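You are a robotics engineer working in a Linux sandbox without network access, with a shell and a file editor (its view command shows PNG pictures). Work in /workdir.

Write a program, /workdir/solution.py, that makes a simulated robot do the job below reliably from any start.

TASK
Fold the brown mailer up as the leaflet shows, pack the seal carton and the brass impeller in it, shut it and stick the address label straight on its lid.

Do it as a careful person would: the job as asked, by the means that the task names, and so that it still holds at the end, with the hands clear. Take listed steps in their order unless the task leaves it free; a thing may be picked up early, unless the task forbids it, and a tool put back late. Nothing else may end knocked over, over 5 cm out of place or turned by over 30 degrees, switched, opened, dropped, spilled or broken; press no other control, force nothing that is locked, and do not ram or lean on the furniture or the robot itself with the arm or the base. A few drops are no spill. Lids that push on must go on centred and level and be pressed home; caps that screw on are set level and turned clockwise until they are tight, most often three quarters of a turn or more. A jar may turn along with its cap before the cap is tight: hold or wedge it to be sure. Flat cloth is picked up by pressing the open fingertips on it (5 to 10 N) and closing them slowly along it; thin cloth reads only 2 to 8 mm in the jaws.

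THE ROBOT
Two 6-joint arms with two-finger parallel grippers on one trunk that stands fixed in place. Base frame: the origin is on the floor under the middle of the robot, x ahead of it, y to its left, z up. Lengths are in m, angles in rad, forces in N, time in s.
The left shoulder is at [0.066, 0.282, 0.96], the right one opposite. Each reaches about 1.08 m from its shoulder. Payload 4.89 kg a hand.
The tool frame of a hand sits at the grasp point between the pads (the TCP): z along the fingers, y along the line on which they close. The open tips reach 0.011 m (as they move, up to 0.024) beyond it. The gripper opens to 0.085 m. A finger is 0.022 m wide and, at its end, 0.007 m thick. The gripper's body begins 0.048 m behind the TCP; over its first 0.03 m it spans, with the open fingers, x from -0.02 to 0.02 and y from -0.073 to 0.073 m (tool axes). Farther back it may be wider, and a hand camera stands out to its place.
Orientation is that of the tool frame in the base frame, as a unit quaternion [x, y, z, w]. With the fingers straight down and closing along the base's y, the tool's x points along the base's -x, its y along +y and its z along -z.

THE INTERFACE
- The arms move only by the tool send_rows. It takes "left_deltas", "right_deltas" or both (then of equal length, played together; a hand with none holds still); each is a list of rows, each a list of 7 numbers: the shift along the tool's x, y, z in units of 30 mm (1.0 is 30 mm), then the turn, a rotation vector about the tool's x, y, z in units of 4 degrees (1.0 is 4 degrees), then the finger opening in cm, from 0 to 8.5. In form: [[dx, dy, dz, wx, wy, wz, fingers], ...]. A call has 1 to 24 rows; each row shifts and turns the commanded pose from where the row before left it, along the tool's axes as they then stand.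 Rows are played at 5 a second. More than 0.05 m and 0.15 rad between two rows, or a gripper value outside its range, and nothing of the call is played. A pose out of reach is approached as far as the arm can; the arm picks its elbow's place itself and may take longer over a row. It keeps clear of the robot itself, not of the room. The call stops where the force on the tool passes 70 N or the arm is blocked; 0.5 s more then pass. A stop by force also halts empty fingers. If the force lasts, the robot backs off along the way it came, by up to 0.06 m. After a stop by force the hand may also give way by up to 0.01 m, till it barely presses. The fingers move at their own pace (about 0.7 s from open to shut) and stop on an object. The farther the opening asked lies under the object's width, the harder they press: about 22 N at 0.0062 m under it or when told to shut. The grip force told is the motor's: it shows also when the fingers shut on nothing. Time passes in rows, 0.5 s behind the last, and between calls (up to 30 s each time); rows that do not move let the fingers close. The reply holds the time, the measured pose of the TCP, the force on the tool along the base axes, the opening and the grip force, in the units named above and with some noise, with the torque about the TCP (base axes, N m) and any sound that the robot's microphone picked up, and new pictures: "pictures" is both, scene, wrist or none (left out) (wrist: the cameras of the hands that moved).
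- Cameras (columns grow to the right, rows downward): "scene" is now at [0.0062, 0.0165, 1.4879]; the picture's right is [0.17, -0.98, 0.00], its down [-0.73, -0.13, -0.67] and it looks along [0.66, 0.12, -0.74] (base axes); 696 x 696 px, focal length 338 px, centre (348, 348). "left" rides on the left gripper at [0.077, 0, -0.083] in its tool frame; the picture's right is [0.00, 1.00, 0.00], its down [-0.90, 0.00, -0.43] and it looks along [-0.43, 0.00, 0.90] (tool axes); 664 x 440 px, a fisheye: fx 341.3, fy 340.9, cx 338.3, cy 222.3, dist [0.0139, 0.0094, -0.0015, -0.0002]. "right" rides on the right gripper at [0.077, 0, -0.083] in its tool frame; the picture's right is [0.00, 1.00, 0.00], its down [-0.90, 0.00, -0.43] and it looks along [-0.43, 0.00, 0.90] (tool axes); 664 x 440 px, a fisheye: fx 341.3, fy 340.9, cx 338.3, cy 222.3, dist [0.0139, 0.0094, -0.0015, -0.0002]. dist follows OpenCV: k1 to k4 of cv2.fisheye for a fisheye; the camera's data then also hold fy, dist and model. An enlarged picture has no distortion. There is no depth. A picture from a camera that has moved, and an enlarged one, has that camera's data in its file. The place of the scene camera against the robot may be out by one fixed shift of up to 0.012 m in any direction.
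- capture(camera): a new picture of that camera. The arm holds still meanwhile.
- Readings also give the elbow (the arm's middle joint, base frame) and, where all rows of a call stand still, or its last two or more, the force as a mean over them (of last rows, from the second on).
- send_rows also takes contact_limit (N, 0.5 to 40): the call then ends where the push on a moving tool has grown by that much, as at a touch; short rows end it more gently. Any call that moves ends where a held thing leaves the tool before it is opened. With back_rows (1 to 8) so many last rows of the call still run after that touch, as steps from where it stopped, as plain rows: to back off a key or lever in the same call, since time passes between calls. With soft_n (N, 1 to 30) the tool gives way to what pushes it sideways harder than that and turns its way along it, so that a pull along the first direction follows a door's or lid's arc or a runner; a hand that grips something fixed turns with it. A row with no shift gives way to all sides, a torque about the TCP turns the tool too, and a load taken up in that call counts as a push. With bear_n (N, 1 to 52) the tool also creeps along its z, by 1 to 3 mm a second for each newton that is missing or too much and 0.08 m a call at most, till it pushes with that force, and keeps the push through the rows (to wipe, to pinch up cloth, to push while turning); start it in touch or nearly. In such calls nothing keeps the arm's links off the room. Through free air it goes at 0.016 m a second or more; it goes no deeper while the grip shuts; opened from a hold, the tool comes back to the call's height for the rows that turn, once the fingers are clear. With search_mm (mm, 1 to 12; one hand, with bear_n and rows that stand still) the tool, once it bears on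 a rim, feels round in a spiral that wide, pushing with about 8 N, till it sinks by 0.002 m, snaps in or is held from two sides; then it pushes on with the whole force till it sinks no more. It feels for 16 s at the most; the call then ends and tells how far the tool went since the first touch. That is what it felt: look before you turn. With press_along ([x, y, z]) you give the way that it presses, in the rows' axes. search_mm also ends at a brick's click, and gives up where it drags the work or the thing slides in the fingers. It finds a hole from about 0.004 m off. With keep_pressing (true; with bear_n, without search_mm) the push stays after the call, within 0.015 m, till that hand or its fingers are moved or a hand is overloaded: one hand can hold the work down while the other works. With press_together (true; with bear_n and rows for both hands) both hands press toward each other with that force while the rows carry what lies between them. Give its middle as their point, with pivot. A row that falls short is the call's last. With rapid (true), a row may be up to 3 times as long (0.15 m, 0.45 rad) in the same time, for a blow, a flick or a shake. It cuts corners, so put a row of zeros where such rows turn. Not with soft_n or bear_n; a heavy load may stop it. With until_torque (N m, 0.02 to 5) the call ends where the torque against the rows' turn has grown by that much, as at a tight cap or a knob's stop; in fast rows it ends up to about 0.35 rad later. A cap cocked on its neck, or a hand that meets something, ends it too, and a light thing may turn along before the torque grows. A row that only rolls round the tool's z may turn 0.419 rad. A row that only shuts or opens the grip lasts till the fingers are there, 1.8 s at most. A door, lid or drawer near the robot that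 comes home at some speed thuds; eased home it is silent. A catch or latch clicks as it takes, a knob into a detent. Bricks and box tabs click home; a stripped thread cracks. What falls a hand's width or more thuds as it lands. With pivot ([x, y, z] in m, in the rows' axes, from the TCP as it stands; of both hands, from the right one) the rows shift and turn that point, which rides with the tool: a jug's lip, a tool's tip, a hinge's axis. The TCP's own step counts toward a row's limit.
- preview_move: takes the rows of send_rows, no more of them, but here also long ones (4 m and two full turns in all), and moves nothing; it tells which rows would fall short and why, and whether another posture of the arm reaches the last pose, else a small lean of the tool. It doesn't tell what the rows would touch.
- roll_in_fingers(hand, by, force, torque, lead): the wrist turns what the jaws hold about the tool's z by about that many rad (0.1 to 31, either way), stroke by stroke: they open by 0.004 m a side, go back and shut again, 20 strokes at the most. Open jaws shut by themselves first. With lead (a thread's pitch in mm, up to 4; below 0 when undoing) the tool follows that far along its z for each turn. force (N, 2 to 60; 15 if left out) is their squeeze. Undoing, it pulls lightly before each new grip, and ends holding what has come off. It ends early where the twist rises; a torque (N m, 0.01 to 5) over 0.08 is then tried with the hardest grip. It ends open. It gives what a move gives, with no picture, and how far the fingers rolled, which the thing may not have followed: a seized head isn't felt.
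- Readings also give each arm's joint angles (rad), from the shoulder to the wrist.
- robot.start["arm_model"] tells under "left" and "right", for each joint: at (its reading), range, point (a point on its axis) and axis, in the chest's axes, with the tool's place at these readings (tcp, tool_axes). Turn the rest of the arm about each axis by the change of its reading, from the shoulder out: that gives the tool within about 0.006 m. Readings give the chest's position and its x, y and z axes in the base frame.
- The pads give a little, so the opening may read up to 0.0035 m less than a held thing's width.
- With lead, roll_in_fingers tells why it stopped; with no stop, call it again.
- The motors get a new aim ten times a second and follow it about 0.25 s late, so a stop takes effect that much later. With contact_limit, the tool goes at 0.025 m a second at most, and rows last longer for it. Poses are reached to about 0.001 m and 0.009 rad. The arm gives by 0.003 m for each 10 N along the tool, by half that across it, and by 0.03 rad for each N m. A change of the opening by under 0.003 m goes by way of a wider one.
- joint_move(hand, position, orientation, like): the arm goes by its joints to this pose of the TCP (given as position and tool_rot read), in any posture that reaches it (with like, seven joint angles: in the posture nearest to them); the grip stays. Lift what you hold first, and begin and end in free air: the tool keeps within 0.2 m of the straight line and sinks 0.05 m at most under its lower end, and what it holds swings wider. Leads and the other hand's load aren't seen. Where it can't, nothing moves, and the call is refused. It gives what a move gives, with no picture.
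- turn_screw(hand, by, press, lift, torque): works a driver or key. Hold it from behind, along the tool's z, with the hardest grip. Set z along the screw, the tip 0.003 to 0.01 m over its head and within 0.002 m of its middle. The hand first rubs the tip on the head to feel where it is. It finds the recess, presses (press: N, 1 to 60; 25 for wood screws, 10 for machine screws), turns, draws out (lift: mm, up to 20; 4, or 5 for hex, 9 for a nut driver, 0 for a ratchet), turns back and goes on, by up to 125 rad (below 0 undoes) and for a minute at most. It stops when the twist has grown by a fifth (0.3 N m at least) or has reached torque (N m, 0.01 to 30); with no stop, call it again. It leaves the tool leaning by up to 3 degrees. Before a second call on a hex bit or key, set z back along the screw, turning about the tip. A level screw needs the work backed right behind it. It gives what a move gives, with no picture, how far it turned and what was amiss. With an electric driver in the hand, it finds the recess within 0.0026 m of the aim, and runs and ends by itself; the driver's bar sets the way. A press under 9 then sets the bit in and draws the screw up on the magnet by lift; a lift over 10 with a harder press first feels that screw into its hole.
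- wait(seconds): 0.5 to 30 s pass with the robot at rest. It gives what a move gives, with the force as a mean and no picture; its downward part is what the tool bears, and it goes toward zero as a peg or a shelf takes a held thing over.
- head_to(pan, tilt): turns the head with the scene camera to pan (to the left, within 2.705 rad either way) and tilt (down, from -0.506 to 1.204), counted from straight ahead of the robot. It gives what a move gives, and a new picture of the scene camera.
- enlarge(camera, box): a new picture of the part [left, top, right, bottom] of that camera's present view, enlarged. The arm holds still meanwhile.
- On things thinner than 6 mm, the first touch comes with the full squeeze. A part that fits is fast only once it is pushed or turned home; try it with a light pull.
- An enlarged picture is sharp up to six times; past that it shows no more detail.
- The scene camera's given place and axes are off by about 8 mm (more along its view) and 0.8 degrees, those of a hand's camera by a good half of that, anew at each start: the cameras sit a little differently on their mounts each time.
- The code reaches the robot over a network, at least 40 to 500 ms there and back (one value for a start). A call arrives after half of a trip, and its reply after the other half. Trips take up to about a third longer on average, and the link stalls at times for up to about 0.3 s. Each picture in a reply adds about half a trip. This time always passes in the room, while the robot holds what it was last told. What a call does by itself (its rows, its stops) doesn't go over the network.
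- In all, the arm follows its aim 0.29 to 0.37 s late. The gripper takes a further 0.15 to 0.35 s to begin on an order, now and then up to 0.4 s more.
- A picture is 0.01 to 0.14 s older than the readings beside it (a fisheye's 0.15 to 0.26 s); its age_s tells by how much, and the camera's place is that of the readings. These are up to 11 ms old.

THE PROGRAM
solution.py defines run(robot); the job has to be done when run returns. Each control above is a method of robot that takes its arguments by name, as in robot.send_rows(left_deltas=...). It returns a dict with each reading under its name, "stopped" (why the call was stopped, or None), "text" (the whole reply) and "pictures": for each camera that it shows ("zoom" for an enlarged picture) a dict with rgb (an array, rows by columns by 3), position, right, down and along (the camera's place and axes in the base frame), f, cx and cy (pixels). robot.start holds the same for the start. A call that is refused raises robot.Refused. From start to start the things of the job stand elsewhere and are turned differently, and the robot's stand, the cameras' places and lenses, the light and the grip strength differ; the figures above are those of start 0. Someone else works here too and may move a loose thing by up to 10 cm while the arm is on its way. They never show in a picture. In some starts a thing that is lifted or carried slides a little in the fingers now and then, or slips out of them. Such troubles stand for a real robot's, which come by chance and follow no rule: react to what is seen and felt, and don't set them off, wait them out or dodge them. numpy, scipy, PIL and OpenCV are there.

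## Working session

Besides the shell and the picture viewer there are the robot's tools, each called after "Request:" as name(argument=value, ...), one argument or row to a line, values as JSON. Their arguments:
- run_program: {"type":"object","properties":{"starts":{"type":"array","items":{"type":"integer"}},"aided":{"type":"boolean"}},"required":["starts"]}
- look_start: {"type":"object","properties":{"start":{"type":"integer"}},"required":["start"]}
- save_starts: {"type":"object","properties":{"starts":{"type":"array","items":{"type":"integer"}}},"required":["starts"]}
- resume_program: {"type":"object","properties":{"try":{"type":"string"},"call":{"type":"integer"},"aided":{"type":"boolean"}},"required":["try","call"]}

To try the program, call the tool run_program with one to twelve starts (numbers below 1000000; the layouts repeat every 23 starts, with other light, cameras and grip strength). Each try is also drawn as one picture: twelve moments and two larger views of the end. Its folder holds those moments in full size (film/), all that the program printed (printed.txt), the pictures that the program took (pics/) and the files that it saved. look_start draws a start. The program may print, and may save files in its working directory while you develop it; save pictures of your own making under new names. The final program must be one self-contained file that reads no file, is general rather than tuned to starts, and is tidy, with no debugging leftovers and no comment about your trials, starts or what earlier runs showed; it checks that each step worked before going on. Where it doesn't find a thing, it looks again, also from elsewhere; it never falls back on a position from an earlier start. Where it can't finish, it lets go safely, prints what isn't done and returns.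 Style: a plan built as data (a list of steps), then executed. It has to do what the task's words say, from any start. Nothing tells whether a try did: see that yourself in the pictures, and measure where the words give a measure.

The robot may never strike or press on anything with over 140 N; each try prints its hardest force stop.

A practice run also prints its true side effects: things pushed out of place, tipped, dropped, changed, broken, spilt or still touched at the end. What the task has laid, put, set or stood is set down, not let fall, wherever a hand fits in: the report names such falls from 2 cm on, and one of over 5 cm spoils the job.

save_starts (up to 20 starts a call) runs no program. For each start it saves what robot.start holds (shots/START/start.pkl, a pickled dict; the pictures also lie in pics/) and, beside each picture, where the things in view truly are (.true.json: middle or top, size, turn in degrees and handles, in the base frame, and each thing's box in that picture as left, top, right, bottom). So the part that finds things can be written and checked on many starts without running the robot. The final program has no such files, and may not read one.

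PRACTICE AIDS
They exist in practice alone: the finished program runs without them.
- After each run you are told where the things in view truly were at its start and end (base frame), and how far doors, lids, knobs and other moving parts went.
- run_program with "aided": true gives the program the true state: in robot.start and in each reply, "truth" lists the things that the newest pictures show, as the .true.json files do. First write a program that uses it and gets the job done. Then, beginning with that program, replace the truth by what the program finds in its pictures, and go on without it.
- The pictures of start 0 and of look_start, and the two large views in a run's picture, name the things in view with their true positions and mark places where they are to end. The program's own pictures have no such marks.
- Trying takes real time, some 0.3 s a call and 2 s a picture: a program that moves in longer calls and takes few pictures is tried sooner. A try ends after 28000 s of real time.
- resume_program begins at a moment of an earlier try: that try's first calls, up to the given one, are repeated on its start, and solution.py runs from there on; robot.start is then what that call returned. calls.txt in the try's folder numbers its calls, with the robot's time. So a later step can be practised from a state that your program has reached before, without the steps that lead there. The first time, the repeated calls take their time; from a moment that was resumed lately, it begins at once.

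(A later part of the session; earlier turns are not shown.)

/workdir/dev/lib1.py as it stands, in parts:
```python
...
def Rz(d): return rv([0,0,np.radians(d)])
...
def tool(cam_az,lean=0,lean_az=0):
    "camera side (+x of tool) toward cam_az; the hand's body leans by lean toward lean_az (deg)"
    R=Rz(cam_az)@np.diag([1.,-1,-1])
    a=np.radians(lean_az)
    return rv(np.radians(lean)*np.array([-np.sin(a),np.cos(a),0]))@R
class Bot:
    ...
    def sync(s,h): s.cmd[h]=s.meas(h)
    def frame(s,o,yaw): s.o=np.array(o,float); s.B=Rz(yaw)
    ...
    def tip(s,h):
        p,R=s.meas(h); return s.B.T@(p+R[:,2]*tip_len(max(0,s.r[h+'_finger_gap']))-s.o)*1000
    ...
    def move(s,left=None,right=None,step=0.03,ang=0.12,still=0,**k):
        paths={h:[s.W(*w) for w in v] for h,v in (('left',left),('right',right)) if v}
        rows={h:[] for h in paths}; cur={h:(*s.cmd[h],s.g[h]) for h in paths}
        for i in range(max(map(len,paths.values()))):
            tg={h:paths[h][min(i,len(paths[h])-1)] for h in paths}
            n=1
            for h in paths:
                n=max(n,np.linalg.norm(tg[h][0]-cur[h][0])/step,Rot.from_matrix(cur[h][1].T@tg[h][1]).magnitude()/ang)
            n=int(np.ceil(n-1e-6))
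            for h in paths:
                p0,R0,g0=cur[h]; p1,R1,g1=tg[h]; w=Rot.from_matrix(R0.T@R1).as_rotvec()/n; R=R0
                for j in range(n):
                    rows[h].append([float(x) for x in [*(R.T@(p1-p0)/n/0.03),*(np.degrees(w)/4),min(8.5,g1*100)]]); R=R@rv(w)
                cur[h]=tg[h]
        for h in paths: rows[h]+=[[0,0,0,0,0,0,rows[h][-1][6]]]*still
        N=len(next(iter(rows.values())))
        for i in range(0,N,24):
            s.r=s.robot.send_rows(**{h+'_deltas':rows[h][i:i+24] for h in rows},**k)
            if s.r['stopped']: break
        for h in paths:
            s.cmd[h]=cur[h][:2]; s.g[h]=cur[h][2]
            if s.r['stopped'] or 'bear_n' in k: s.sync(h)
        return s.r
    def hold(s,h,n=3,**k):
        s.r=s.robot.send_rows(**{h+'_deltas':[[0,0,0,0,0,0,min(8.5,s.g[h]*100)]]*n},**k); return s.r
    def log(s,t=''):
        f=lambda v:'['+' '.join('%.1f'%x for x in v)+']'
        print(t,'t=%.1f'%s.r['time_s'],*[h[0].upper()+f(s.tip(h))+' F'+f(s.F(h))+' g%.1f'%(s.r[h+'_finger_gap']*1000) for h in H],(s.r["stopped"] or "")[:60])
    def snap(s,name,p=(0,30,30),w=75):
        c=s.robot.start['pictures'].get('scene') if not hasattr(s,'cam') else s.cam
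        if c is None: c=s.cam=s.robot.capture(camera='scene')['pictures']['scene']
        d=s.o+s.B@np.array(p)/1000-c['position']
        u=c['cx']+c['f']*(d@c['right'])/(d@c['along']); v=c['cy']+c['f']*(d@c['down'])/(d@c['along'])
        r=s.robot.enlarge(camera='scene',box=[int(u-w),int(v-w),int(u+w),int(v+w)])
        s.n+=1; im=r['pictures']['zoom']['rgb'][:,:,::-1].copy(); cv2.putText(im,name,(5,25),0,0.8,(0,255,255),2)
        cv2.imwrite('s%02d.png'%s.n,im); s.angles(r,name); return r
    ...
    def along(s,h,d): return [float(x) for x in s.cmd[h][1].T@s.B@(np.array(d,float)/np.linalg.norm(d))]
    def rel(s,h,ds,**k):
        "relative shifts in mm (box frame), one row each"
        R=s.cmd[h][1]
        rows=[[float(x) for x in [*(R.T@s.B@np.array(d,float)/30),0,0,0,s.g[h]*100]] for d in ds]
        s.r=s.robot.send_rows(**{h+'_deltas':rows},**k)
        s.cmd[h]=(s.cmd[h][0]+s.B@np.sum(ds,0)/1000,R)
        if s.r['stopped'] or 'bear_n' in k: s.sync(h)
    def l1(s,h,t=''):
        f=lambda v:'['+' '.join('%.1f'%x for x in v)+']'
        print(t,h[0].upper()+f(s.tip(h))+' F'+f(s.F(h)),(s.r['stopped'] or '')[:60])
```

```bash
cd /workdir; cat dev/lib1.py > solution.py; cat >> solution.py <<'E'
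import time
def run(robot):
    t0=time.time()
    b=Bot(robot)
    b.frame([0.7241,0.1012,0.74],-103.1)
    RL=tool(90,15,180); RR=tool(-90,2,-90)
    b.move(left=[((-30,10,200),RL,0),((-30,10,15),RL,0)],right=[((70,-140,200),RR,0),((70,-140,15),RR,0)],still=2); b.log()
    b.hold('left',10,bear_n=40,keep_pressing=True); b.log()
    A=b.along('right',(0,1,0))
    def arc(a): t=np.radians(a); return np.array([0,63*(1-np.cos(t)),63*np.sin(t)])
    N=11
    b.move(right=[((70,-135,10),RR,0),((70,-133,-5),RR,0)],still=2)
    b.rel('right',[(0,0,0)]*10,bear_n=N,press_along=A,keep_pressing=True); b.l1('right','N%d'%N)
    for a0,a1 in ((0,4),(4,8),(8,14),(14,20),(20,30),(30,40)):
        b.rel('right',[arc(a+1)-arc(a) for a in range(a0,a1)]+[(0,0,0)]*6,bear_n=N,press_along=A,keep_pressing=True); b.l1('right','up'); print(b.B.T@b.r['right_mean force']); b.snap('%d'%a1,(0,-30,30))
        if b.A['front wall']<2: return
    p=b.tip('right'); b.move(right=[(p+[0,-25,0],RR,0)],still=2); b.snap('rel',(0,-30,30))
    if b.A['front wall']<10: return
    for y in (-100,-85,-70,-60,-50,-40,-25):
        zz=min(35,63*np.sin(np.radians(b.A['front wall']))-8)
        b.move(right=[((70,-135,zz),RR,0),((70,-120,zz),RR,0),((70,-100,max(zz,28)),RR,0),((70,y,35),RR,0)],step=0.01,still=8); b.l1('right','push'); print(b.B.T@b.r['right_mean force']); b.snap('y%d'%y,(0,-30,30))
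        b.move(right=[((70,-130,35),RR,0)],step=0.02); b.snap('rel',(0,-30,30))
    for i in range(2):
        robot.wait(seconds=30); b.snap('wait',(0,-30,30))
    print(time.time()-t0)
E
```

```text
(no output)
```

Request:
run_program(
  starts=[0],
  aided=true,
)

```text
start 0: the program ran to its end; ended at 144 s after 51 calls; force stops 0; side effects: ml box is still touched; picture: runs/010_start0/film.png
truly, at the start (base frame, m): brown mailer middle [0.724, 0.101, 0.741], turned -103.0 degrees; seal carton middle [0.834, -0.19, 0.749], turned -50.0 degrees; brown mailer inside top [0.728, 0.1, 0.743], turned -103.0 degrees; brass impeller middle [0.728, -0.191, 0.749], turned 21.0 degrees; address label middle [0.857, 0.378, 0.815], turned -76.0 degrees; brown mailer left front ear middle [0.666, 0.233, 0.741], turned to -0.0 degrees (shut 90.0, open 0.0); brown mailer left inner wall middle [0.769, 0.29, 0.741], turned to 0.0 degrees (shut 90.0, open 0.0); brown mailer left wall top middle [0.761, 0.257, 0.741], turned to 0.0 degrees (shut 90.0, open 0.0); brown mailer left outer wall middle [0.753, 0.223, 0.741], turned to -0.0 degrees (shut 90.0, open 0.0); brown mailer front wall middle [0.639, 0.122, 0.741], turned to 0.0 degrees (shut 90.0, open 0.0); label feeder middle [0.891, 0.387, 0.777], turned -76.0 degrees; brown mailer left back ear middle [0.835, 0.193, 0.741], turned to 0.0 degrees (shut 90.0, open 0.0); brown mailer right inner wall middle [0.679, -0.088, 0.741], turned to 0.0 degrees (shut 90.0, open 0.0); brown mailer right wall top middle [0.687, -0.054, 0.741], turned to 0.0 degrees (shut 90.0, open 0.0); brown mailer right front ear middle [0.613, 0.009, 0.741], turned to -0.0 degrees (shut 90.0, open 0.0); brown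 mailer right outer wall middle [0.695, -0.02, 0.741], turned to -0.0 degrees (shut 90.0, open 0.0)
truly, at the end (base frame, m): brown mailer middle [0.731, 0.096, 0.741], turned -100.0 degrees; seal carton middle [0.834, -0.19, 0.749], turned -50.0 degrees; brown mailer inside top [0.735, 0.095, 0.743], turned -100.0 degrees; brass impeller middle [0.728, -0.191, 0.749], turned 21.0 degrees; address label middle [0.857, 0.378, 0.815], turned -76.0 degrees; brown mailer front wall middle [0.668, 0.107, 0.772], turned to 75.6 degrees (shut 90.0, open 0.0); brown mailer back wall middle [0.818, 0.08, 0.742], turned to 0.0 degrees (shut 90.0, open 0.0); brown mailer left outer wall middle [0.753, 0.219, 0.742], turned to 0.1 degrees (shut 90.0, open 0.0); brown mailer right front ear middle [0.647, -0.006, 0.771], turned to -1.0 degrees (shut 90.0, open 0.0); brown mailer left front ear middle [0.688, 0.221, 0.771], turned to -1.0 degrees (shut 90.0, open 0.0); brown mailer left back ear middle [0.837, 0.194, 0.742], turned to 0.1 degrees (shut 90.0, open 0.0); brown mailer left wall top middle [0.76, 0.253, 0.742], turned to -0.0 degrees (shut 90.0, open 0.0); brown mailer right outer wall middle [0.709, -0.027, 0.742], turned to 0.1 degrees (shut 90.0, open 0.0); brown mailer left inner wall middle [0.766, 0.287, 0.742], turned to -0.0 degrees (shut 90.0, open 0.0); brown mailer right back ear middle [0.796, -0.032, 0.742], turned to 0.0 degrees (shut 90.0, open 0.0); brown mailer lid middle [0.903, 0.065, 0.742], turned to -0.0 degrees (shut 90.0, open 0.0)
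truly, parts that move: brown mailer left front ear turns from 90 (shut) to 0 (open) degrees: -0 at the start, -4.5 to -0 on the way, -1 at the end; brown mailer left inner wall turns from 90 (shut) to 0 (open) degrees: 0 at the start, 0 to 0 on the way, -0 at the end; brown mailer left wall top turns from 90 (shut) to 0 (open) degrees: 0 at the start, 0 to 0 on the way, -0 at the end; brown mailer left outer wall turns from 90 (shut) to 0 (open) degrees: -0 at the start, -0 to 0.1 on the way, 0.1 at the end; brown mailer front wall turns from 90 (shut) to 0 (open) degrees: 0 at the start, 0 to 137 on the way, 75.6 at the end; brown mailer left back ear turns from 90 (shut) to 0 (open) degrees: 0 at the start, 0 to 0.1 on the way, 0.1 at the end; brown mailer right inner wall turns from 90 (shut) to 0 (open) degrees: 0 at the start, 0 to 0 on the way, -0 at the end; brown mailer right wall top turns from 90 (shut) to 0 (open) degrees: 0 at the start, 0 to 0 on the way, -0 at the end
 t=8.2 L[-31.7 9.7 14.8] F[-0.2 -1.0 0.9] g0.0 R[71.1 -138.9 16.1] F[0.9 0.5 -0.4] g0.0 
 t=11.0 L[-27.5 11.3 2.8] F[-8.4 -8.4 38.8] g0.0 R[71.5 -139.3 16.8] F[0.6 -0.4 -0.2] g0.0 
N11 R[71.9 -124.9 -4.5] F[3.2 -7.8 1.5] 
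up R[72.1 -124.1 -1.3] F[4.4 -10.9 -0.4] 
[  4.7367 -10.4278  -0.52  ]
   #1 4 @[2. 5. 1.] yaw -102 tilt 0 FW=3
up R[72.3 -123.5 2.4] F[3.8 -11.6 -0.8] 
[  4.7474 -10.5177  -0.85  ]
   #2 8 @[2. 5. 1.] yaw -102 tilt 0 FW=6
up R[72.3 -122.3 9.3] F[5.7 -10.6 -1.1] 
[  5.0253 -10.4325  -1.57  ]
   #3 14 @[2. 5. 1.] yaw -102 tilt 0 FW=13
up R[72.5 -120.1 16.4] F[5.4 -9.9 -0.4] 
[  5.1132 -10.5455  -0.68  ]
   #4 20 @[2. 5. 1.] yaw -102 tilt 0 FW=19
up R[71.6 -115.1 27.2] F[3.9 -11.2 2.2] 
[  2.8743 -10.1014   1.21  ]
   #5 30 @[2. 5. 1.] yaw -102 tilt 0 FW=31
up R[70.5 -106.2 37.9] F[-0.0 -9.1 3.8] 
[ 1.9216 -8.8754  2.78  ]
   #6 40 @[2. 5. 1.] yaw -102 tilt 0 FW=44
   #7 rel @[2. 5. 1.] yaw -102 tilt 0 FW=19
push R[70.4 -97.5 33.0] F[0.7 -2.2 -2.3] 
[ 0.2276 -2.6986 -1.46  ]
   #8 y-100 @[3. 8. 1.] yaw -101 tilt 0 FW=50
   #9 rel @[3. 8. 1.] yaw -101 tilt 0 FW=24
push R[69.7 -81.9 33.7] F[-0.5 -5.4 1.9] 
[-0.2832 -4.5629  1.73  ]
   #10 y-85 @[2. 9. 1.] yaw -100 tilt 0 FW=66
   #11 rel @[2. 9. 1.] yaw -100 tilt 0 FW=33
push R[69.6 -66.1 33.5] F[0.7 -3.4 0.5] 
[ 0.6451 -3.1251  1.07  ]
   #12 y-70 @[2. 9. 1.] yaw -100 tilt 0 FW=81
   #13 rel @[2. 9. 1.] yaw -100 tilt 0 FW=42
push R[69.7 -57.9 34.9] F[-0.7 -4.4 1.8] 
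[-0.776  -4.7392  2.1   ]
   #14 y-60 @[2. 9. 1.] yaw -100 tilt 0 FW=89
   #15 rel @[2. 9. 1.] yaw -100 tilt 0 FW=48
push R[69.4 -47.4 33.6] F[-2.1 -4.0 -0.5] 
[-1.1203 -5.0247  0.1   ]
   #16 y-50 @[2. 9. 1.] yaw -100 tilt 0 FW=107
   #17 rel @[2. 9. 1.] yaw -100 tilt 0 FW=57
push R[70.1 -36.9 34.1] F[0.3 -4.2 0.6] 
[-0.1339 -4.6309  0.63  ]
   #18 y-40 @[3. 9. 1.] yaw -100 tilt 0 FW=122
   #19 rel @[3. 9. 1.] yaw -100 tilt 0 FW=66
push R[70.1 -22.0 34.4] F[-0.1 -6.5 2.0] 
[-0.3953 -6.3755  2.46  ]
   #20 y-25 @[3. 9. 1.] yaw -100 tilt 0 FW=137 LFE=-4 RFE=-4
   #21 rel @[3. 9. 1.] yaw -100 tilt 0 FW=76 LFE=-1 RFE=-1
   #22 wait @[4. 8. 1.] yaw -100 tilt 0 FW=76 LFE=-1 RFE=-1
   #23 wait @[4. 8. 1.] yaw -100 tilt 0 FW=76 LFE=-1 RFE=-1
482.8457772731781
```

```bash
cd /workdir; cat dev/lib1.py > solution.py; cat >> solution.py <<'E'
import time
def run(robot):
    t0=time.time()
    b=Bot(robot)
    b.frame([0.7241,0.1012,0.74],-103.1)
    RL=tool(90,0,180); RR=tool(-90,2,-90)
    b.move(left=[((-60,35,100),RL,85),((-60,35,10),RL,85)],right=[((70,-140,100),RR,0),((70,-135,-5),RR,0)],still=1,step=0.045); b.log()
    b.hold('left',8,bear_n=40,keep_pressing=True); b.log()
    A=b.along('right',(0,1,0))
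    def arc(a): t=np.radians(a); return np.array([0,63*(1-np.cos(t)),63*np.sin(t)])
    b.rel('right',[(0,0,0)]*8+[arc(a+3)-arc(a) for a in range(0,45,3)],bear_n=11,press_along=A); b.log('up'); b.snap('up',(0,-30,30))
    print(time.time()-t0)
    b.move(left=[((-60,35,60),RL,85),((-190,0,60),RL,85),((-190,0,10),RL,85)])
    b.hold('left',8,bear_n=40,keep_pressing=True); b.log()
    def at(a,r=45): 
        t=np.radians(a); return np.array([20,-56.5-r*np.cos(t)-1.5*np.sin(t)-11,1.5+r*np.sin(t)-1.5*np.cos(t)])
    back=((20,-130,45),RR,0)
    b.move(right=[((20,-125,30),RR,0),((20,-100,33),RR,0),((20,-69,35),RR,0)],step=0.015,still=1); b.snap('90',(0,-30,30))
    b.move(right=[back]); b.snap('rel',(0,-30,30))
    b.move(right=[((20,-69,35),RR,0)],step=0.015); robot.wait(seconds=12); b.snap('90 hold',(0,-30,30))
    b.move(right=[back]); b.snap('rel',(0,-30,30))
    print(time.time()-t0)
    for a in (150,165,176):
        b.move(right=[(at(x),RR,0) for x in list(range(90,a,15))+[a]],step=0.015,still=5); b.l1('right','a%d'%a); print(b.B.T@b.r['right_mean force']); b.snap('%d'%a,(0,-30,30))
        b.move(right=[(at(x,52),RR,0) for x in (135,105)]+[back],step=0.03); b.snap('rel',(0,-30,30))
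    print(time.time()-t0)
    b.move(right=[((150,-130,200),RR,0)],left=[((-190,0,100),RL,85),((0,20,100),RL,85),((0,20,10),RL,85)])
    b.hold('left',6,bear_n=10); b.log('drag')
    b.move(left=[((0,20,b.tip('left')[2]),tool(120),85)],bear_n=10,step=0.015,ang=0.08); b.log('drag'); print(b.r['left_moment']);b.snap('turn',(0,30,30))
    b.move(left=[((-40,20,b.tip('left')[2]),tool(120),85)],bear_n=10,step=0.008,ang=0.08); b.log('drag'); b.snap('drag',(0,30,30))
    print(time.time()-t0)
E
```

```text
(no output)
```

Request:
run_program(
  starts=[0],
  aided=true,
)

```text
start 0: the program ran to its end; ended at 67 s after 34 calls; force stops 0; side effects: none; picture: runs/011_start0/film.png
truly, at the start (base frame, m): brown mailer middle [0.724, 0.101, 0.741], turned -103.0 degrees; seal carton middle [0.834, -0.19, 0.749], turned -50.0 degrees; brown mailer inside top [0.728, 0.1, 0.743], turned -103.0 degrees; brass impeller middle [0.728, -0.191, 0.749], turned 21.0 degrees; address label middle [0.857, 0.378, 0.815], turned -76.0 degrees; brown mailer left front ear middle [0.666, 0.233, 0.741], turned to -0.0 degrees (shut 90.0, open 0.0); brown mailer left inner wall middle [0.769, 0.29, 0.741], turned to 0.0 degrees (shut 90.0, open 0.0); brown mailer left wall top middle [0.761, 0.257, 0.741], turned to 0.0 degrees (shut 90.0, open 0.0); brown mailer left outer wall middle [0.753, 0.223, 0.741], turned to -0.0 degrees (shut 90.0, open 0.0); brown mailer front wall middle [0.639, 0.122, 0.741], turned to 0.0 degrees (shut 90.0, open 0.0); label feeder middle [0.891, 0.387, 0.777], turned -76.0 degrees; brown mailer left back ear middle [0.835, 0.193, 0.741], turned to 0.0 degrees (shut 90.0, open 0.0); brown mailer right inner wall middle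 [0.679, -0.088, 0.741], turned to 0.0 degrees (shut 90.0, open 0.0); brown mailer right wall top middle [0.687, -0.054, 0.741], turned to 0.0 degrees (shut 90.0, open 0.0); brown mailer right front ear middle [0.613, 0.009, 0.741], turned to -0.0 degrees (shut 90.0, open 0.0); brown mailer right outer wall middle [0.695, -0.02, 0.741], turned to -0.0 degrees (shut 90.0, open 0.0)
truly, at the end (base frame, m): brown mailer middle [0.736, 0.101, 0.742], turned -99.0 degrees; seal carton middle [0.834, -0.19, 0.749], turned -50.0 degrees; brown mailer inside top [0.74, 0.101, 0.743], turned -99.0 degrees; brass impeller middle [0.728, -0.191, 0.749], turned 21.0 degrees; address label middle [0.857, 0.378, 0.815], turned -76.0 degrees; brown mailer left outer wall middle [0.757, 0.225, 0.742], turned to -0.0 degrees (shut 90.0, open 0.0); brown mailer back wall middle [0.823, 0.087, 0.742], turned to 0.0 degrees (shut 90.0, open 0.0); brown mailer front wall middle [0.651, 0.115, 0.751], turned to 16.9 degrees (shut 90.0, open 0.0); brown mailer left back ear middle [0.841, 0.201, 0.742], turned to 0.2 degrees (shut 90.0, open 0.0); brown mailer left front ear middle [0.671, 0.228, 0.75], turned to 0.0 degrees (shut 90.0, open 0.0); brown mailer left wall top middle [0.762, 0.259, 0.742], turned to 1.3 degrees (shut 90.0, open 0.0); brown mailer left inner wall middle [0.768, 0.293, 0.742], turned to -0.0 degrees (shut 90.0, open 0.0); brown mailer right outer wall middle [0.716, -0.022, 0.742], turned to 0.0 degrees (shut 90.0, open 0.0); brown mailer lid middle [0.909, 0.073, 0.742], turned to 0.0 degrees (shut 90.0, open 0.0); brown mailer left lid wing middle [0.926, 0.177, 0.742], turned to 0.1 degrees (shut 90.0, open 0.0); brown mailer right back ear middle [0.803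, -0.026, 0.741], turned to 0.0 degrees (shut 90.0, open 0.0)
truly, parts that move: brown mailer left front ear turns from 90 (shut) to 0 (open) degrees: -0 at the start, -0 to -0 on the way, 0 at the end; brown mailer left inner wall turns from 90 (shut) to 0 (open) degrees: 0 at the start, 0 to 0 on the way, -0 at the end; brown mailer left wall top turns from 90 (shut) to 0 (open) degrees: 0 at the start, 0 to 1.7 on the way, 1.3 at the end; brown mailer left outer wall turns from 90 (shut) to 0 (open) degrees: -0 at the start, -0.1 to -0 on the way, -0 at the end; brown mailer front wall turns from 90 (shut) to 0 (open) degrees: 0 at the start, 0 to 43 on the way, 16.9 at the end; brown mailer left back ear turns from 90 (shut) to 0 (open) degrees: 0 at the start, 0 to 0.3 on the way, 0.2 at the end; brown mailer right inner wall turns from 90 (shut) to 0 (open) degrees: 0 at the start, 0 to 0 on the way, -0 at the end; brown mailer right wall top turns from 90 (shut) to 0 (open) degrees: 0 at the start, 0 to 0 on the way, -0 at the end
 t=7.3 L[-63.4 33.3 12.9] F[1.0 -0.3 0.5] g85.0 R[72.8 -133.1 -4.2] F[-0.6 -0.1 1.1] g0.0 
 t=9.6 L[-64.0 33.7 2.9] F[-1.0 -14.1 40.0] g86.0 R[72.6 -133.9 -3.5] F[0.6 0.0 -0.1] g0.0 
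up t=14.9 L[-64.1 37.1 2.6] F[-1.6 -4.3 39.5] g86.3 R[72.4 -107.7 40.3] F[1.6 -4.3 -1.1] g0.0 
   #1 up @[0. 5. 1.] yaw -102 tilt 0 FW=43
32.49757957458496
 t=20.0 L[-193.6 4.1 0.9] F[3.2 -9.6 40.1] g87.2 R[72.5 -106.2 41.0] F[-0.1 0.2 -0.1] g0.0 
   #2 90 @[-2. 13.  2.] yaw -99 tilt 0 FW=17 LWT=2
   #3 rel @[-2. 13.  1.] yaw -99 tilt 0 FW=17 LWT=2
   #4 90 hold @[-3. 13.  2.] yaw -99 tilt 0 FW=17 LWT=2
   #5 rel @[-3. 13.  2.] yaw -99 tilt 0 FW=17 LWT=2
94.4169716835022
a150 R[20.0 -27.4 26.0] F[0.6 -0.1 0.2] 
[ 0.0095  0.1357 -0.27  ]
   #6 150 @[-3. 13.  2.] yaw -99 tilt 0 FW=17 LWT=2
   #7 rel @[-3. 13.  2.] yaw -99 tilt 0 FW=17 LWT=2
a165 R[19.2 -22.2 15.0] F[-0.2 -0.0 1.0] 
[-0.1996  0.1076  0.09  ]
   #8 165 @[-3. 13.  2.] yaw -99 tilt 0 FW=17 LWT=2
   #9 rel @[-3. 13.  2.] yaw -99 tilt 0 FW=17 LWT=2
a176 R[21.1 -20.6 6.8] F[-0.7 0.4 0.7] 
[-0.1094 -0.0152 -0.07  ]
   #10 176 @[-3. 13.  2.] yaw -99 tilt 0 FW=17 LWT=2
   #11 rel @[-3. 13.  2.] yaw -99 tilt 0 FW=17 LWT=2
148.29313111305237
drag t=65.2 L[-51.0 13.7 47.4] F[0.2 0.6 0.6] g85.1 R[151.3 -128.9 198.0] F[0.7 -0.2 -0.1] g0.0 
drag t=66.1 L[-52.3 14.2 47.2] F[-0.6 -0.2 0.7] g85.1 R[151.2 -128.9 197.9] F[0.9 1.0 0.4] g0.0 
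[-0.01, 0.02, -0.01]
   #12 turn @[-3. 12.  2.] yaw -99 tilt 0 FW=17 LWT=1
drag t=67.2 L[-53.0 13.7 47.6] F[0.0 -0.2 -0.4] g85.1 R[151.2 -128.9 198.0] F[0.0 0.0 0.8] g0.0 
   #13 drag @[-3. 12.  2.] yaw -99 tilt 0 FW=17 LWT=1
165.29285836219788
```

```bash
cd /workdir; for g in osmesa egl; do MUJOCO_GL=$g timeout 60 python3 -c "
import mujoco; print(mujoco.__version__)
m=mujoco.MjModel.from_xml_string('<mujoco><worldbody><light pos=\"0 0 1\"/><geom size=\".1\"/></worldbody></mujoco>'); d=mujoco.MjData(m); mujoco.mj_forward(m,d)
r=mujoco.Renderer(m,200,200); r.update_scene(d); print('$g',r.render().mean())" 2>&1 | tail -2; done; python3 -c "
import cv2; im=cv2.imread('runs/011_start0/film.png'); print(im.shape); cv2.imwrite('/tmp/a.png',cv2.resize(im,None,fx=0.7,fy=0.7,interpolation=cv2.INTER_AREA))"
```

```text
                                        ^^^^^^^^^^^^^^^^
AttributeError: 'NoneType' object has no attribute 'glGetError'
                         ^^^^^^^^^^^^^^^^^^^^^^^^^^^^^^
AttributeError: 'NoneType' object has no attribute 'eglQueryString'
(1000, 1280, 3)
```

View /tmp/a.png

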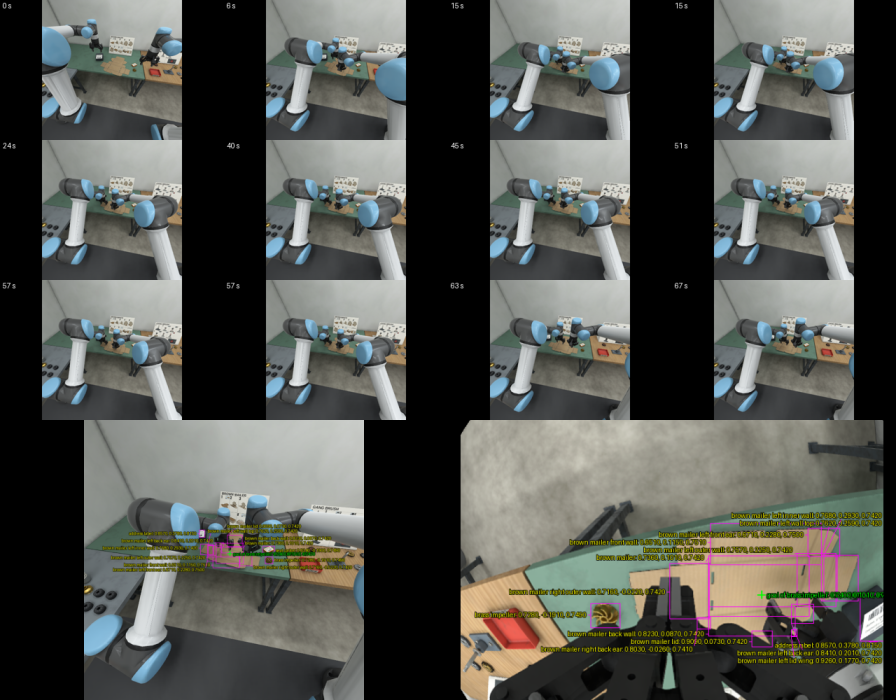

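```bash
cd /workdir; python3 - <<'E'
s=open('dev/lib1.py').read()
s=s.replace("s.robot.send_rows(","s.send(")
s+='''    def send(s,**k):
        r=s.robot.send_rows(**k)
        t=r['text'].split('time_s')[0].strip()
        if t and 'changed by as much' not in t: print('  !!',t[:300])
        return r
'''
open('dev/lib1.py','w').write(s)
E
cat dev/lib1.py > solution.py; cat >> solution.py <<'E'
import time
def run(robot):
    t0=time.time()
    b=Bot(robot)
    b.frame([0.7241,0.1012,0.74],-103.1)
    RL=tool(90,15,180); RR=tool(-90,2,-90)
    b.move(left=[((-45,35,100),RL,0),((-45,35,10),RL,0)],right=[((70,-140,100),RR,0),((70,-135,-5),RR,0)],still=1,step=0.045); b.log()
    b.hold('left',8,bear_n=40,keep_pressing=True); b.log()
    A=b.along('right',(0,1,0))
    def arc(a): t=np.radians(a); return np.array([0,63*(1-np.cos(t)),63*np.sin(t)])
    b.rel('right',[(0,0,0)]*8+[arc(a+3)-arc(a) for a in range(0,45,3)],bear_n=11,press_along=A); b.log('up')
    def at(a,r=45): 
        t=np.radians(a); return np.array([70,-52-r*np.cos(t)-1.5*np.sin(t)-11,1.5+r*np.sin(t)-1.5*np.cos(t)])
    back=((70,-130,40),RR,0)
    b.move(right=[((70,-85,40),RR,0),((70,-65,35),RR,0)],step=0.015,still=1); b.snap('90',(0,-30,30))
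    b.move(right=[back]); b.snap('rel',(0,-30,30))
    b.move(right=[((70,-65,35),RR,0)],step=0.015); robot.wait(seconds=12); b.snap('90 hold',(0,-30,30))
    b.move(right=[back]); b.snap('rel',(0,-30,30))
    for a in (150,165,176):
        b.move(right=[(at(x),RR,0) for x in list(range(90,a,15))+[a]],step=0.015,still=5); b.l1('right','a%d'%a); print(b.B.T@b.r['right_mean force']); b.snap('%d'%a,(0,-30,30))
        b.move(right=[(at(x,50),RR,0) for x in (135,105)]+[back],step=0.03); b.snap('rel',(0,-30,30))
    RR=tool(0,2,0)
    b.move(right=[((70,-130,110),RR,0),((250,5,110),RR,0),((246,5,15),RR,0)],step=0.045,still=2); b.sync('right')
    b.move(right=[((246,5,0.8),RR,0)],still=1); b.log()
    A=b.along('right',(-1,0,0))
    def arc(a,L=133): t=np.radians(a); return np.array([-L*(1-np.cos(t)),0,L*np.sin(t)])
    b.rel('right',[(0,0,0)]*8+[arc(a+2)-arc(a) for a in range(0,30,2)],bear_n=6,press_along=A); b.log('up'); b.snap('side',(100,0,30))
    p=b.tip('right')
    b.move(right=[(p+[25,0,0],RR,0)]);  b.snap('rel',(100,0,30))
    b.move(right=[((400,-100,200),RR,0)],left=[((-45,35,100),RL,0),((0,20,100),tool(90),85),((0,20,10),tool(90),85)],step=0.045)
    b.hold('left',6,bear_n=10); b.log('drag')
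    b.move(left=[((0,20,b.tip('left')[2]),tool(120),85)],bear_n=10,step=0.015,ang=0.08); b.log('drag'); print(b.r['left_moment']);b.snap('turn',(0,30,30))
    b.move(left=[((-40,20,b.tip('left')[2]),tool(120),85)],bear_n=10,step=0.008,ang=0.08); b.log('drag'); b.snap('drag',(0,30,30))
    print(time.time()-t0)
E
```

```text
(no output)
```

Request:
run_program(
  starts=[0],
  aided=true,
)

```text
start 0: the program ran to its end; ended at 75 s after 37 calls; force stops 0; side effects: none; picture: runs/012_start0/film.png
truly, at the start (base frame, m): brown mailer middle [0.724, 0.101, 0.741], turned -103.0 degrees; seal carton middle [0.834, -0.19, 0.749], turned -50.0 degrees; brown mailer inside top [0.728, 0.1, 0.743], turned -103.0 degrees; brass impeller middle [0.728, -0.191, 0.749], turned 21.0 degrees; address label middle [0.857, 0.378, 0.815], turned -76.0 degrees; brown mailer left front ear middle [0.666, 0.233, 0.741], turned to -0.0 degrees (shut 90.0, open 0.0); brown mailer left inner wall middle [0.769, 0.29, 0.741], turned to 0.0 degrees (shut 90.0, open 0.0); brown mailer left wall top middle [0.761, 0.257, 0.741], turned to 0.0 degrees (shut 90.0, open 0.0); brown mailer left outer wall middle [0.753, 0.223, 0.741], turned to -0.0 degrees (shut 90.0, open 0.0); brown mailer front wall middle [0.639, 0.122, 0.741], turned to 0.0 degrees (shut 90.0, open 0.0); label feeder middle [0.891, 0.387, 0.777], turned -76.0 degrees; brown mailer left back ear middle [0.835, 0.193, 0.741], turned to 0.0 degrees (shut 90.0, open 0.0); brown mailer right inner wall middle [0.679, -0.088, 0.741], turned to 0.0 degrees (shut 90.0, open 0.0); brown mailer right wall top middle [0.687, -0.054, 0.741], turned to 0.0 degrees (shut 90.0, open 0.0); brown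 mailer right front ear middle [0.613, 0.009, 0.741], turned to -0.0 degrees (shut 90.0, open 0.0); brown mailer right outer wall middle [0.695, -0.02, 0.741], turned to -0.0 degrees (shut 90.0, open 0.0)
truly, at the end (base frame, m): brown mailer middle [0.727, 0.096, 0.741], turned -101.0 degrees; seal carton middle [0.834, -0.19, 0.749], turned -50.0 degrees; brown mailer inside top [0.731, 0.095, 0.743], turned -101.0 degrees; brass impeller middle [0.728, -0.191, 0.749], turned 21.0 degrees; address label middle [0.857, 0.378, 0.815], turned -76.0 degrees; brown mailer back wall middle [0.814, 0.079, 0.742], turned to 0.0 degrees (shut 90.0, open 0.0); brown mailer left outer wall middle [0.751, 0.218, 0.742], turned to 0.0 degrees (shut 90.0, open 0.0); brown mailer left back ear middle [0.834, 0.193, 0.742], turned to 0.1 degrees (shut 90.0, open 0.0); brown mailer front wall middle [0.641, 0.112, 0.742], turned to 0.1 degrees (shut 90.0, open 0.0); brown mailer left wall top middle [0.757, 0.253, 0.742], turned to -0.0 degrees (shut 90.0, open 0.0); brown mailer left front ear middle [0.663, 0.225, 0.742], turned to 0.0 degrees (shut 90.0, open 0.0); brown mailer lid middle [0.899, 0.063, 0.742], turned to -0.0 degrees (shut 90.0, open 0.0); brown mailer right back ear middle [0.791, -0.033, 0.742], turned to 0.0 degrees (shut 90.0, open 0.0); brown mailer right outer wall middle [0.704, -0.027, 0.742], turned to 0.2 degrees (shut 90.0, open 0.0); brown mailer left lid wing middle [0.919, 0.167, 0.742], turned to -0.0 degrees (shut 90.0, open 0.0); brown mailer left inner wall middle [0.763, 0.286, 0.742], turned to -0.0 degrees (shut 90.0, open 0.0)
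truly, parts that move: brown mailer left front ear turns from 90 (shut) to 0 (open) degrees: -0 at the start, -0 to -0 on the way, 0 at the end; brown mailer left inner wall turns from 90 (shut) to 0 (open) degrees: 0 at the start, 0 to 0 on the way, -0 at the end; brown mailer left wall top turns from 90 (shut) to 0 (open) degrees: 0 at the start, 0 to 0 on the way, -0 at the end; brown mailer left outer wall turns from 90 (shut) to 0 (open) degrees: -0 at the start, -0 to 0.1 on the way, 0 at the end; brown mailer front wall turns from 90 (shut) to 0 (open) degrees: 0 at the start, 0 to 0.1 on the way, 0.1 at the end; brown mailer left back ear turns from 90 (shut) to 0 (open) degrees: 0 at the start, 0 to 0.1 on the way, 0.1 at the end; brown mailer right inner wall turns from 90 (shut) to 0 (open) degrees: 0 at the start, 0 to 0.1 on the way, 0.1 at the end; brown mailer right wall top turns from 90 (shut) to 0 (open) degrees: 0 at the start, 0 to 0.1 on the way, 0.1 at the end
 t=7.3 L[-47.2 34.8 11.8] F[-0.2 -1.0 0.9] g0.0 R[72.5 -133.6 -4.8] F[-1.1 0.4 0.4] g0.0 
 t=9.6 L[-44.5 35.6 2.8] F[-8.9 -11.5 39.3] g0.0 R[72.5 -133.9 -3.7] F[-1.0 0.4 0.8] g0.0 
up t=14.9 L[-43.0 39.1 2.9] F[-5.0 -0.2 39.4] g0.0 R[72.5 -84.6 40.5] F[0.3 -0.5 -0.4] g0.0 
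   #1 90 @[3. 7. 1.] yaw -101 tilt 0
   #2 rel @[3. 7. 1.] yaw -101 tilt 0
   #3 90 hold @[4. 7. 1.] yaw -101 tilt 0
   #4 rel @[4. 7. 1.] yaw -101 tilt 0
a150 R[70.2 -24.9 24.1] F[0.6 0.5 -0.2] 
[ 0.0102  0.1769 -0.18  ]
   #5 150 @[4. 7. 1.] yaw -101 tilt 0
   #6 rel @[4. 7. 1.] yaw -101 tilt 0
a165 R[69.4 -19.1 12.4] F[0.5 -0.3 0.4] 
[ 0.1848  0.1765 -0.16  ]
   #7 165 @[4. 7. 1.] yaw -101 tilt 0
   #8 rel @[4. 7. 1.] yaw -101 tilt 0
a176 R[68.7 -19.5 5.5] F[-0.0 -0.3 -0.4] 
[-0.0134 -0.075  -0.02  ]
   #9 176 @[4. 7. 1.] yaw -101 tilt 0
   #10 rel @[4. 7. 1.] yaw -101 tilt 0
 t=60.6 L[-42.5 39.1 2.9] F[-4.6 -0.1 38.0] g0.0 R[245.6 3.5 2.0] F[0.3 0.4 -1.1] g0.0 
up t=65.9 L[-42.2 39.0 2.8] F[-4.3 1.1 38.6] g0.0 R[211.3 3.5 67.8] F[0.6 -0.4 -0.4] g0.0 
   #11 side @[4. 7. 1.] yaw -101 tilt 0
   #12 rel @[4. 7. 1.] yaw -101 tilt 0
drag t=73.0 L[-24.4 30.0 56.7] F[0.2 -0.4 -1.0] g85.0 R[399.2 -96.6 202.3] F[0.4 -0.1 -0.4] g0.0 
drag t=73.9 L[-25.9 30.8 56.6] F[-0.3 0.0 -0.8] g85.0 R[399.2 -96.5 202.3] F[0.6 -0.4 -0.4] g0.0 
[0.01, 0.0, -0.03]
   #13 turn @[4. 4. 1.] yaw -101 tilt 0
drag t=75.0 L[-25.7 30.8 56.6] F[-1.2 -0.3 0.1] g85.0 R[399.2 -96.5 202.3] F[0.0 -0.1 -0.2] g0.0 
   #14 drag @[4. 4. 1.] yaw -101 tilt 0
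212.8185694217682
```

```bash
cd /workdir; cat > dev/kin.py <<'E'
import numpy as np, pickle
from scipy.spatial.transform import Rotation as Rot
def rv(v):
    t=np.linalg.norm(v)
    if t<1e-12: return np.eye(3)
    k=np.array(v)/t; K=np.array([[0,-k[2],k[1]],[k[2],0,-k[0]],[-k[1],k[0],0]])
    return np.eye(3)+np.sin(t)*K+(1-np.cos(t))*K@K
def logr(R): return Rot.from_matrix(R).as_rotvec()
class Kin:
    def __init__(s,m,chest=(0,0,0.96)):
        I=[0,1,3,4,5,6]
        s.at=np.array(m['at'])[I]; s.rng=np.array(m['range'])[I]; s.pt=np.array(m['point'])[I]+chest
        s.ax=np.array(m['axis'])[I]; s.ax/=np.linalg.norm(s.ax,axis=1)[:,None]
        s.tcp=np.array(m['tcp'])+chest; s.R0=Rot.from_matrix(np.array(m['tool_axes']).T).as_matrix(); s.q=s.at.copy()
    def fk(s,q):
        R=np.eye(3); t=np.zeros(3); P=[];A=[]
        for i in range(6):
            P.append(R@s.pt[i]+t); A.append(R@s.ax[i])
            Ri=rv(s.ax[i]*(q[i]-s.at[i])); t=t+R@(s.pt[i]-Ri@s.pt[i]); R=R@Ri
        return R@s.tcp+t,R@s.R0,np.array(P),np.array(A)
    def ik(s,p,R,q=None,it=40):
        q=(s.q if q is None else q).copy()
        for _ in range(it):
            pp,RR,P,A=s.fk(q); e=np.r_[p-pp,0.3*logr(R@RR.T)]
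            if np.linalg.norm(e)<2e-5: break
            J=np.r_[np.cross(A,pp-P).T,0.3*A.T]
            dq=J.T@np.linalg.solve(J@J.T+1e-4*np.eye(6),e); dq*=min(1,0.3/max(1e-9,np.abs(dq).max()))
            q=np.clip(q+dq,s.rng[:,0],s.rng[:,1])
        return q,np.linalg.norm(e)
    def caps(s,q):
        "capsules of forearm, wrists and the tool's barrel"
        p,R,P,A=s.fk(q); z=R[:,2]; w3=P[5]; 
        w2=P[4]+A[4]*((w3-P[4])@A[4])*0
        off=P[3]-P[4]; n=off/np.linalg.norm(off)
        return [(P[2],P[3],0.045),(P[3]+n*0.03,P[4]+n*0.04,0.045),(P[4]-A[4]*0.04,P[4]+A[4]*0.04,0.043),(P[4],w3,0.04),(w3-z*0.03,p-z*0.13,0.042)]
def segd(a,b,c,d):
    t=np.linspace(0,1,15)[:,None]; X=a+t*(b-a); v=d-c; u=np.clip((X-c)@v/(v@v),0,1)[:,None]
    return np.linalg.norm(X-c-u*v,axis=1).min()
def load(start=0):
    d=pickle.load(open(f'/workdir/shots/{start}/start.pkl','rb'))
    return {h:Kin(d['arm_model'][h]) for h in ('left','right')},d
E
python3 - <<'E'
import sys;sys.path.insert(0,'/workdir/dev')
from kin import *; from lib1 import tool,Rz
K,d=load(0)
for s in (1,5,9): 
    dd=load(s)[1]; print(s,dd['chest position'],dd['chest axes'],dd['arm_model']['left']['point'][0],dd['left_position'],dd['right_position'],dd['head pan, tilt'])
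B=Rz(-103.1); o=np.array([0.7241,0.1012,0.74]); k=K['left']
for p,R in (((-45,35,100),tool(180)),((-45,35,100),tool(90,15,180)),((-24,30,57),tool(90)),((0,20,10),tool(90))):
    k.q,e=k.ik(o+B@np.array(p)/1000,B@R); print(p,k.q.round(2),e)
k.q=k.at.copy(); print(k.ik(np.array([0.7396, 0.1008, 1.023]),Rot.from_quat([0.001, 0.976, 0.001, -0.216]).as_matrix()))
E
```

```text
1 [0.0, 0.0001, 0.9598] [[1.0, -0.0004, 0.0], [0.0004, 1.0, 0.0], [0.0, 0.0, 1.0]] [0.06, 0.42, 0.0] [0.7079, 0.2377, 0.9923] [0.6356, -0.3131, 1.0719] [-0.016, 0.815]
5 [0.0001, -0.0, 0.9601] [[1.0, -0.0004, 0.0], [0.0004, 1.0, 0.0], [0.0, 0.0, 1.0]] [0.06, 0.42, 0.0] [0.6618, 0.3069, 1.0301] [0.6577, -0.2258, 1.0248] [0.096, 0.675]
9 [-0.0, -0.0001, 0.9599] [[1.0, -0.0004, 0.0], [0.0004, 1.0, 0.0], [0.0, 0.0, 1.0]] [0.06, 0.42, 0.0] [0.6228, 0.3042, 1.0032] [0.6854, -0.2584, 1.0254] [0.148, 0.571]
(-45, 35, 100) [ 0.2   0.79  1.25  2.04  1.57 -1.6 ] 5.858575043334869e-07
(-45, 35, 100) [ 0.12  0.78  1.28  2.04  1.31 -3.05] 0.05995027375346461
(-24, 30, 57) [ 0.23  0.84  1.29  2.12  1.57 -3.05] 0.02534490910750329
(0, 20, 10) [ 0.26  0.89  1.32  2.21  1.57 -3.05] 0.015632375434026558
(array([0.2289, 1.0376, 0.2546, 0.8664, 1.4772, 0.2068]), np.float64(8.48867957585579e-06))
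```

```bash
cd /workdir; python3 - <<'E'
import json,numpy as np,collections
D=collections.defaultdict(list)
for s in range(20):
    T={}
    for c in ['scene','left','right']:
        for t in json.load(open(f'shots/{s}/pics/000_{c}.true.json'))['things']: T[t['name']]=t
    m=T['brown mailer']; a=np.radians(m['yaw']); o=np.array(m['centre'][:2])
    for n in ('left inner wall','right inner wall'):
        if 'brown mailer '+n in T:
            v=np.array(T['brown mailer '+n]['centre'][:2])-o; a=np.arctan2(v[1],v[0])+(np.pi if n[0]=='l' else 0)
    B=np.array([[np.cos(a),np.sin(a)],[-np.sin(a),np.cos(a)]])
    for n,t in T.items():
        if 'pivot' in t:
            for k in ('pivot','centre','handles'):
                if k in t:
                    v=B@(np.array(t[k]).ravel()[:2]-o)*1000
                    if 'left' in n: v[0]*=-1
                    D[n[13:].replace('left ','').replace('right ',''),k].append(v)
for k in sorted(D): print(k,np.mean(D[k],0).round(1),len(D[k]))
E
```

```text
('back ear', 'centre') [115.   86.5] 25
('back ear', 'handles') [134.4  82.6] 25
('back ear', 'pivot') [89.8 88.7] 25
('back wall', 'centre') [ 0.2 87.9] 5
('back wall', 'pivot') [ 0.2 56.3] 5
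('front ear', 'centre') [115.  -86.9] 35
('front ear', 'handles') [134.4 -83. ] 35
('front ear', 'pivot') [ 89.9 -88.9] 35
('front wall', 'centre') [  0.1 -87.9] 14
('front wall', 'pivot') [  0.2 -56.5] 14
('inner wall', 'centre') [ 1.942e+02 -1.000e-01] 35
('inner wall', 'handles') [ 2.174e+02 -2.000e-01] 35
('inner wall', 'pivot') [ 1.632e+02 -1.000e-01] 35
('lid', 'centre') [  0.6 174.2] 4
('lid', 'pivot') [  0.5 119.3] 4
('lid wing', 'centre') [105.1 174.8] 9
('lid wing', 'handles') [127.8 186.1] 9
('lid wing', 'pivot') [ 81.8 172.7] 9
('outer wall', 'centre') [125.   -0.2] 34
('outer wall', 'pivot') [93.2 -0.2] 34
('tuck flap', 'centre') [1.000e-01 2.573e+02] 2
('tuck flap', 'handles') [-1.000e-01  2.771e+02] 2
('tuck flap', 'pivot') [ -0.5 229. ] 2
('wall top', 'centre') [ 1.599e+02 -1.000e-01] 34
('wall top', 'pivot') [ 1.563e+02 -1.000e-01] 34
```

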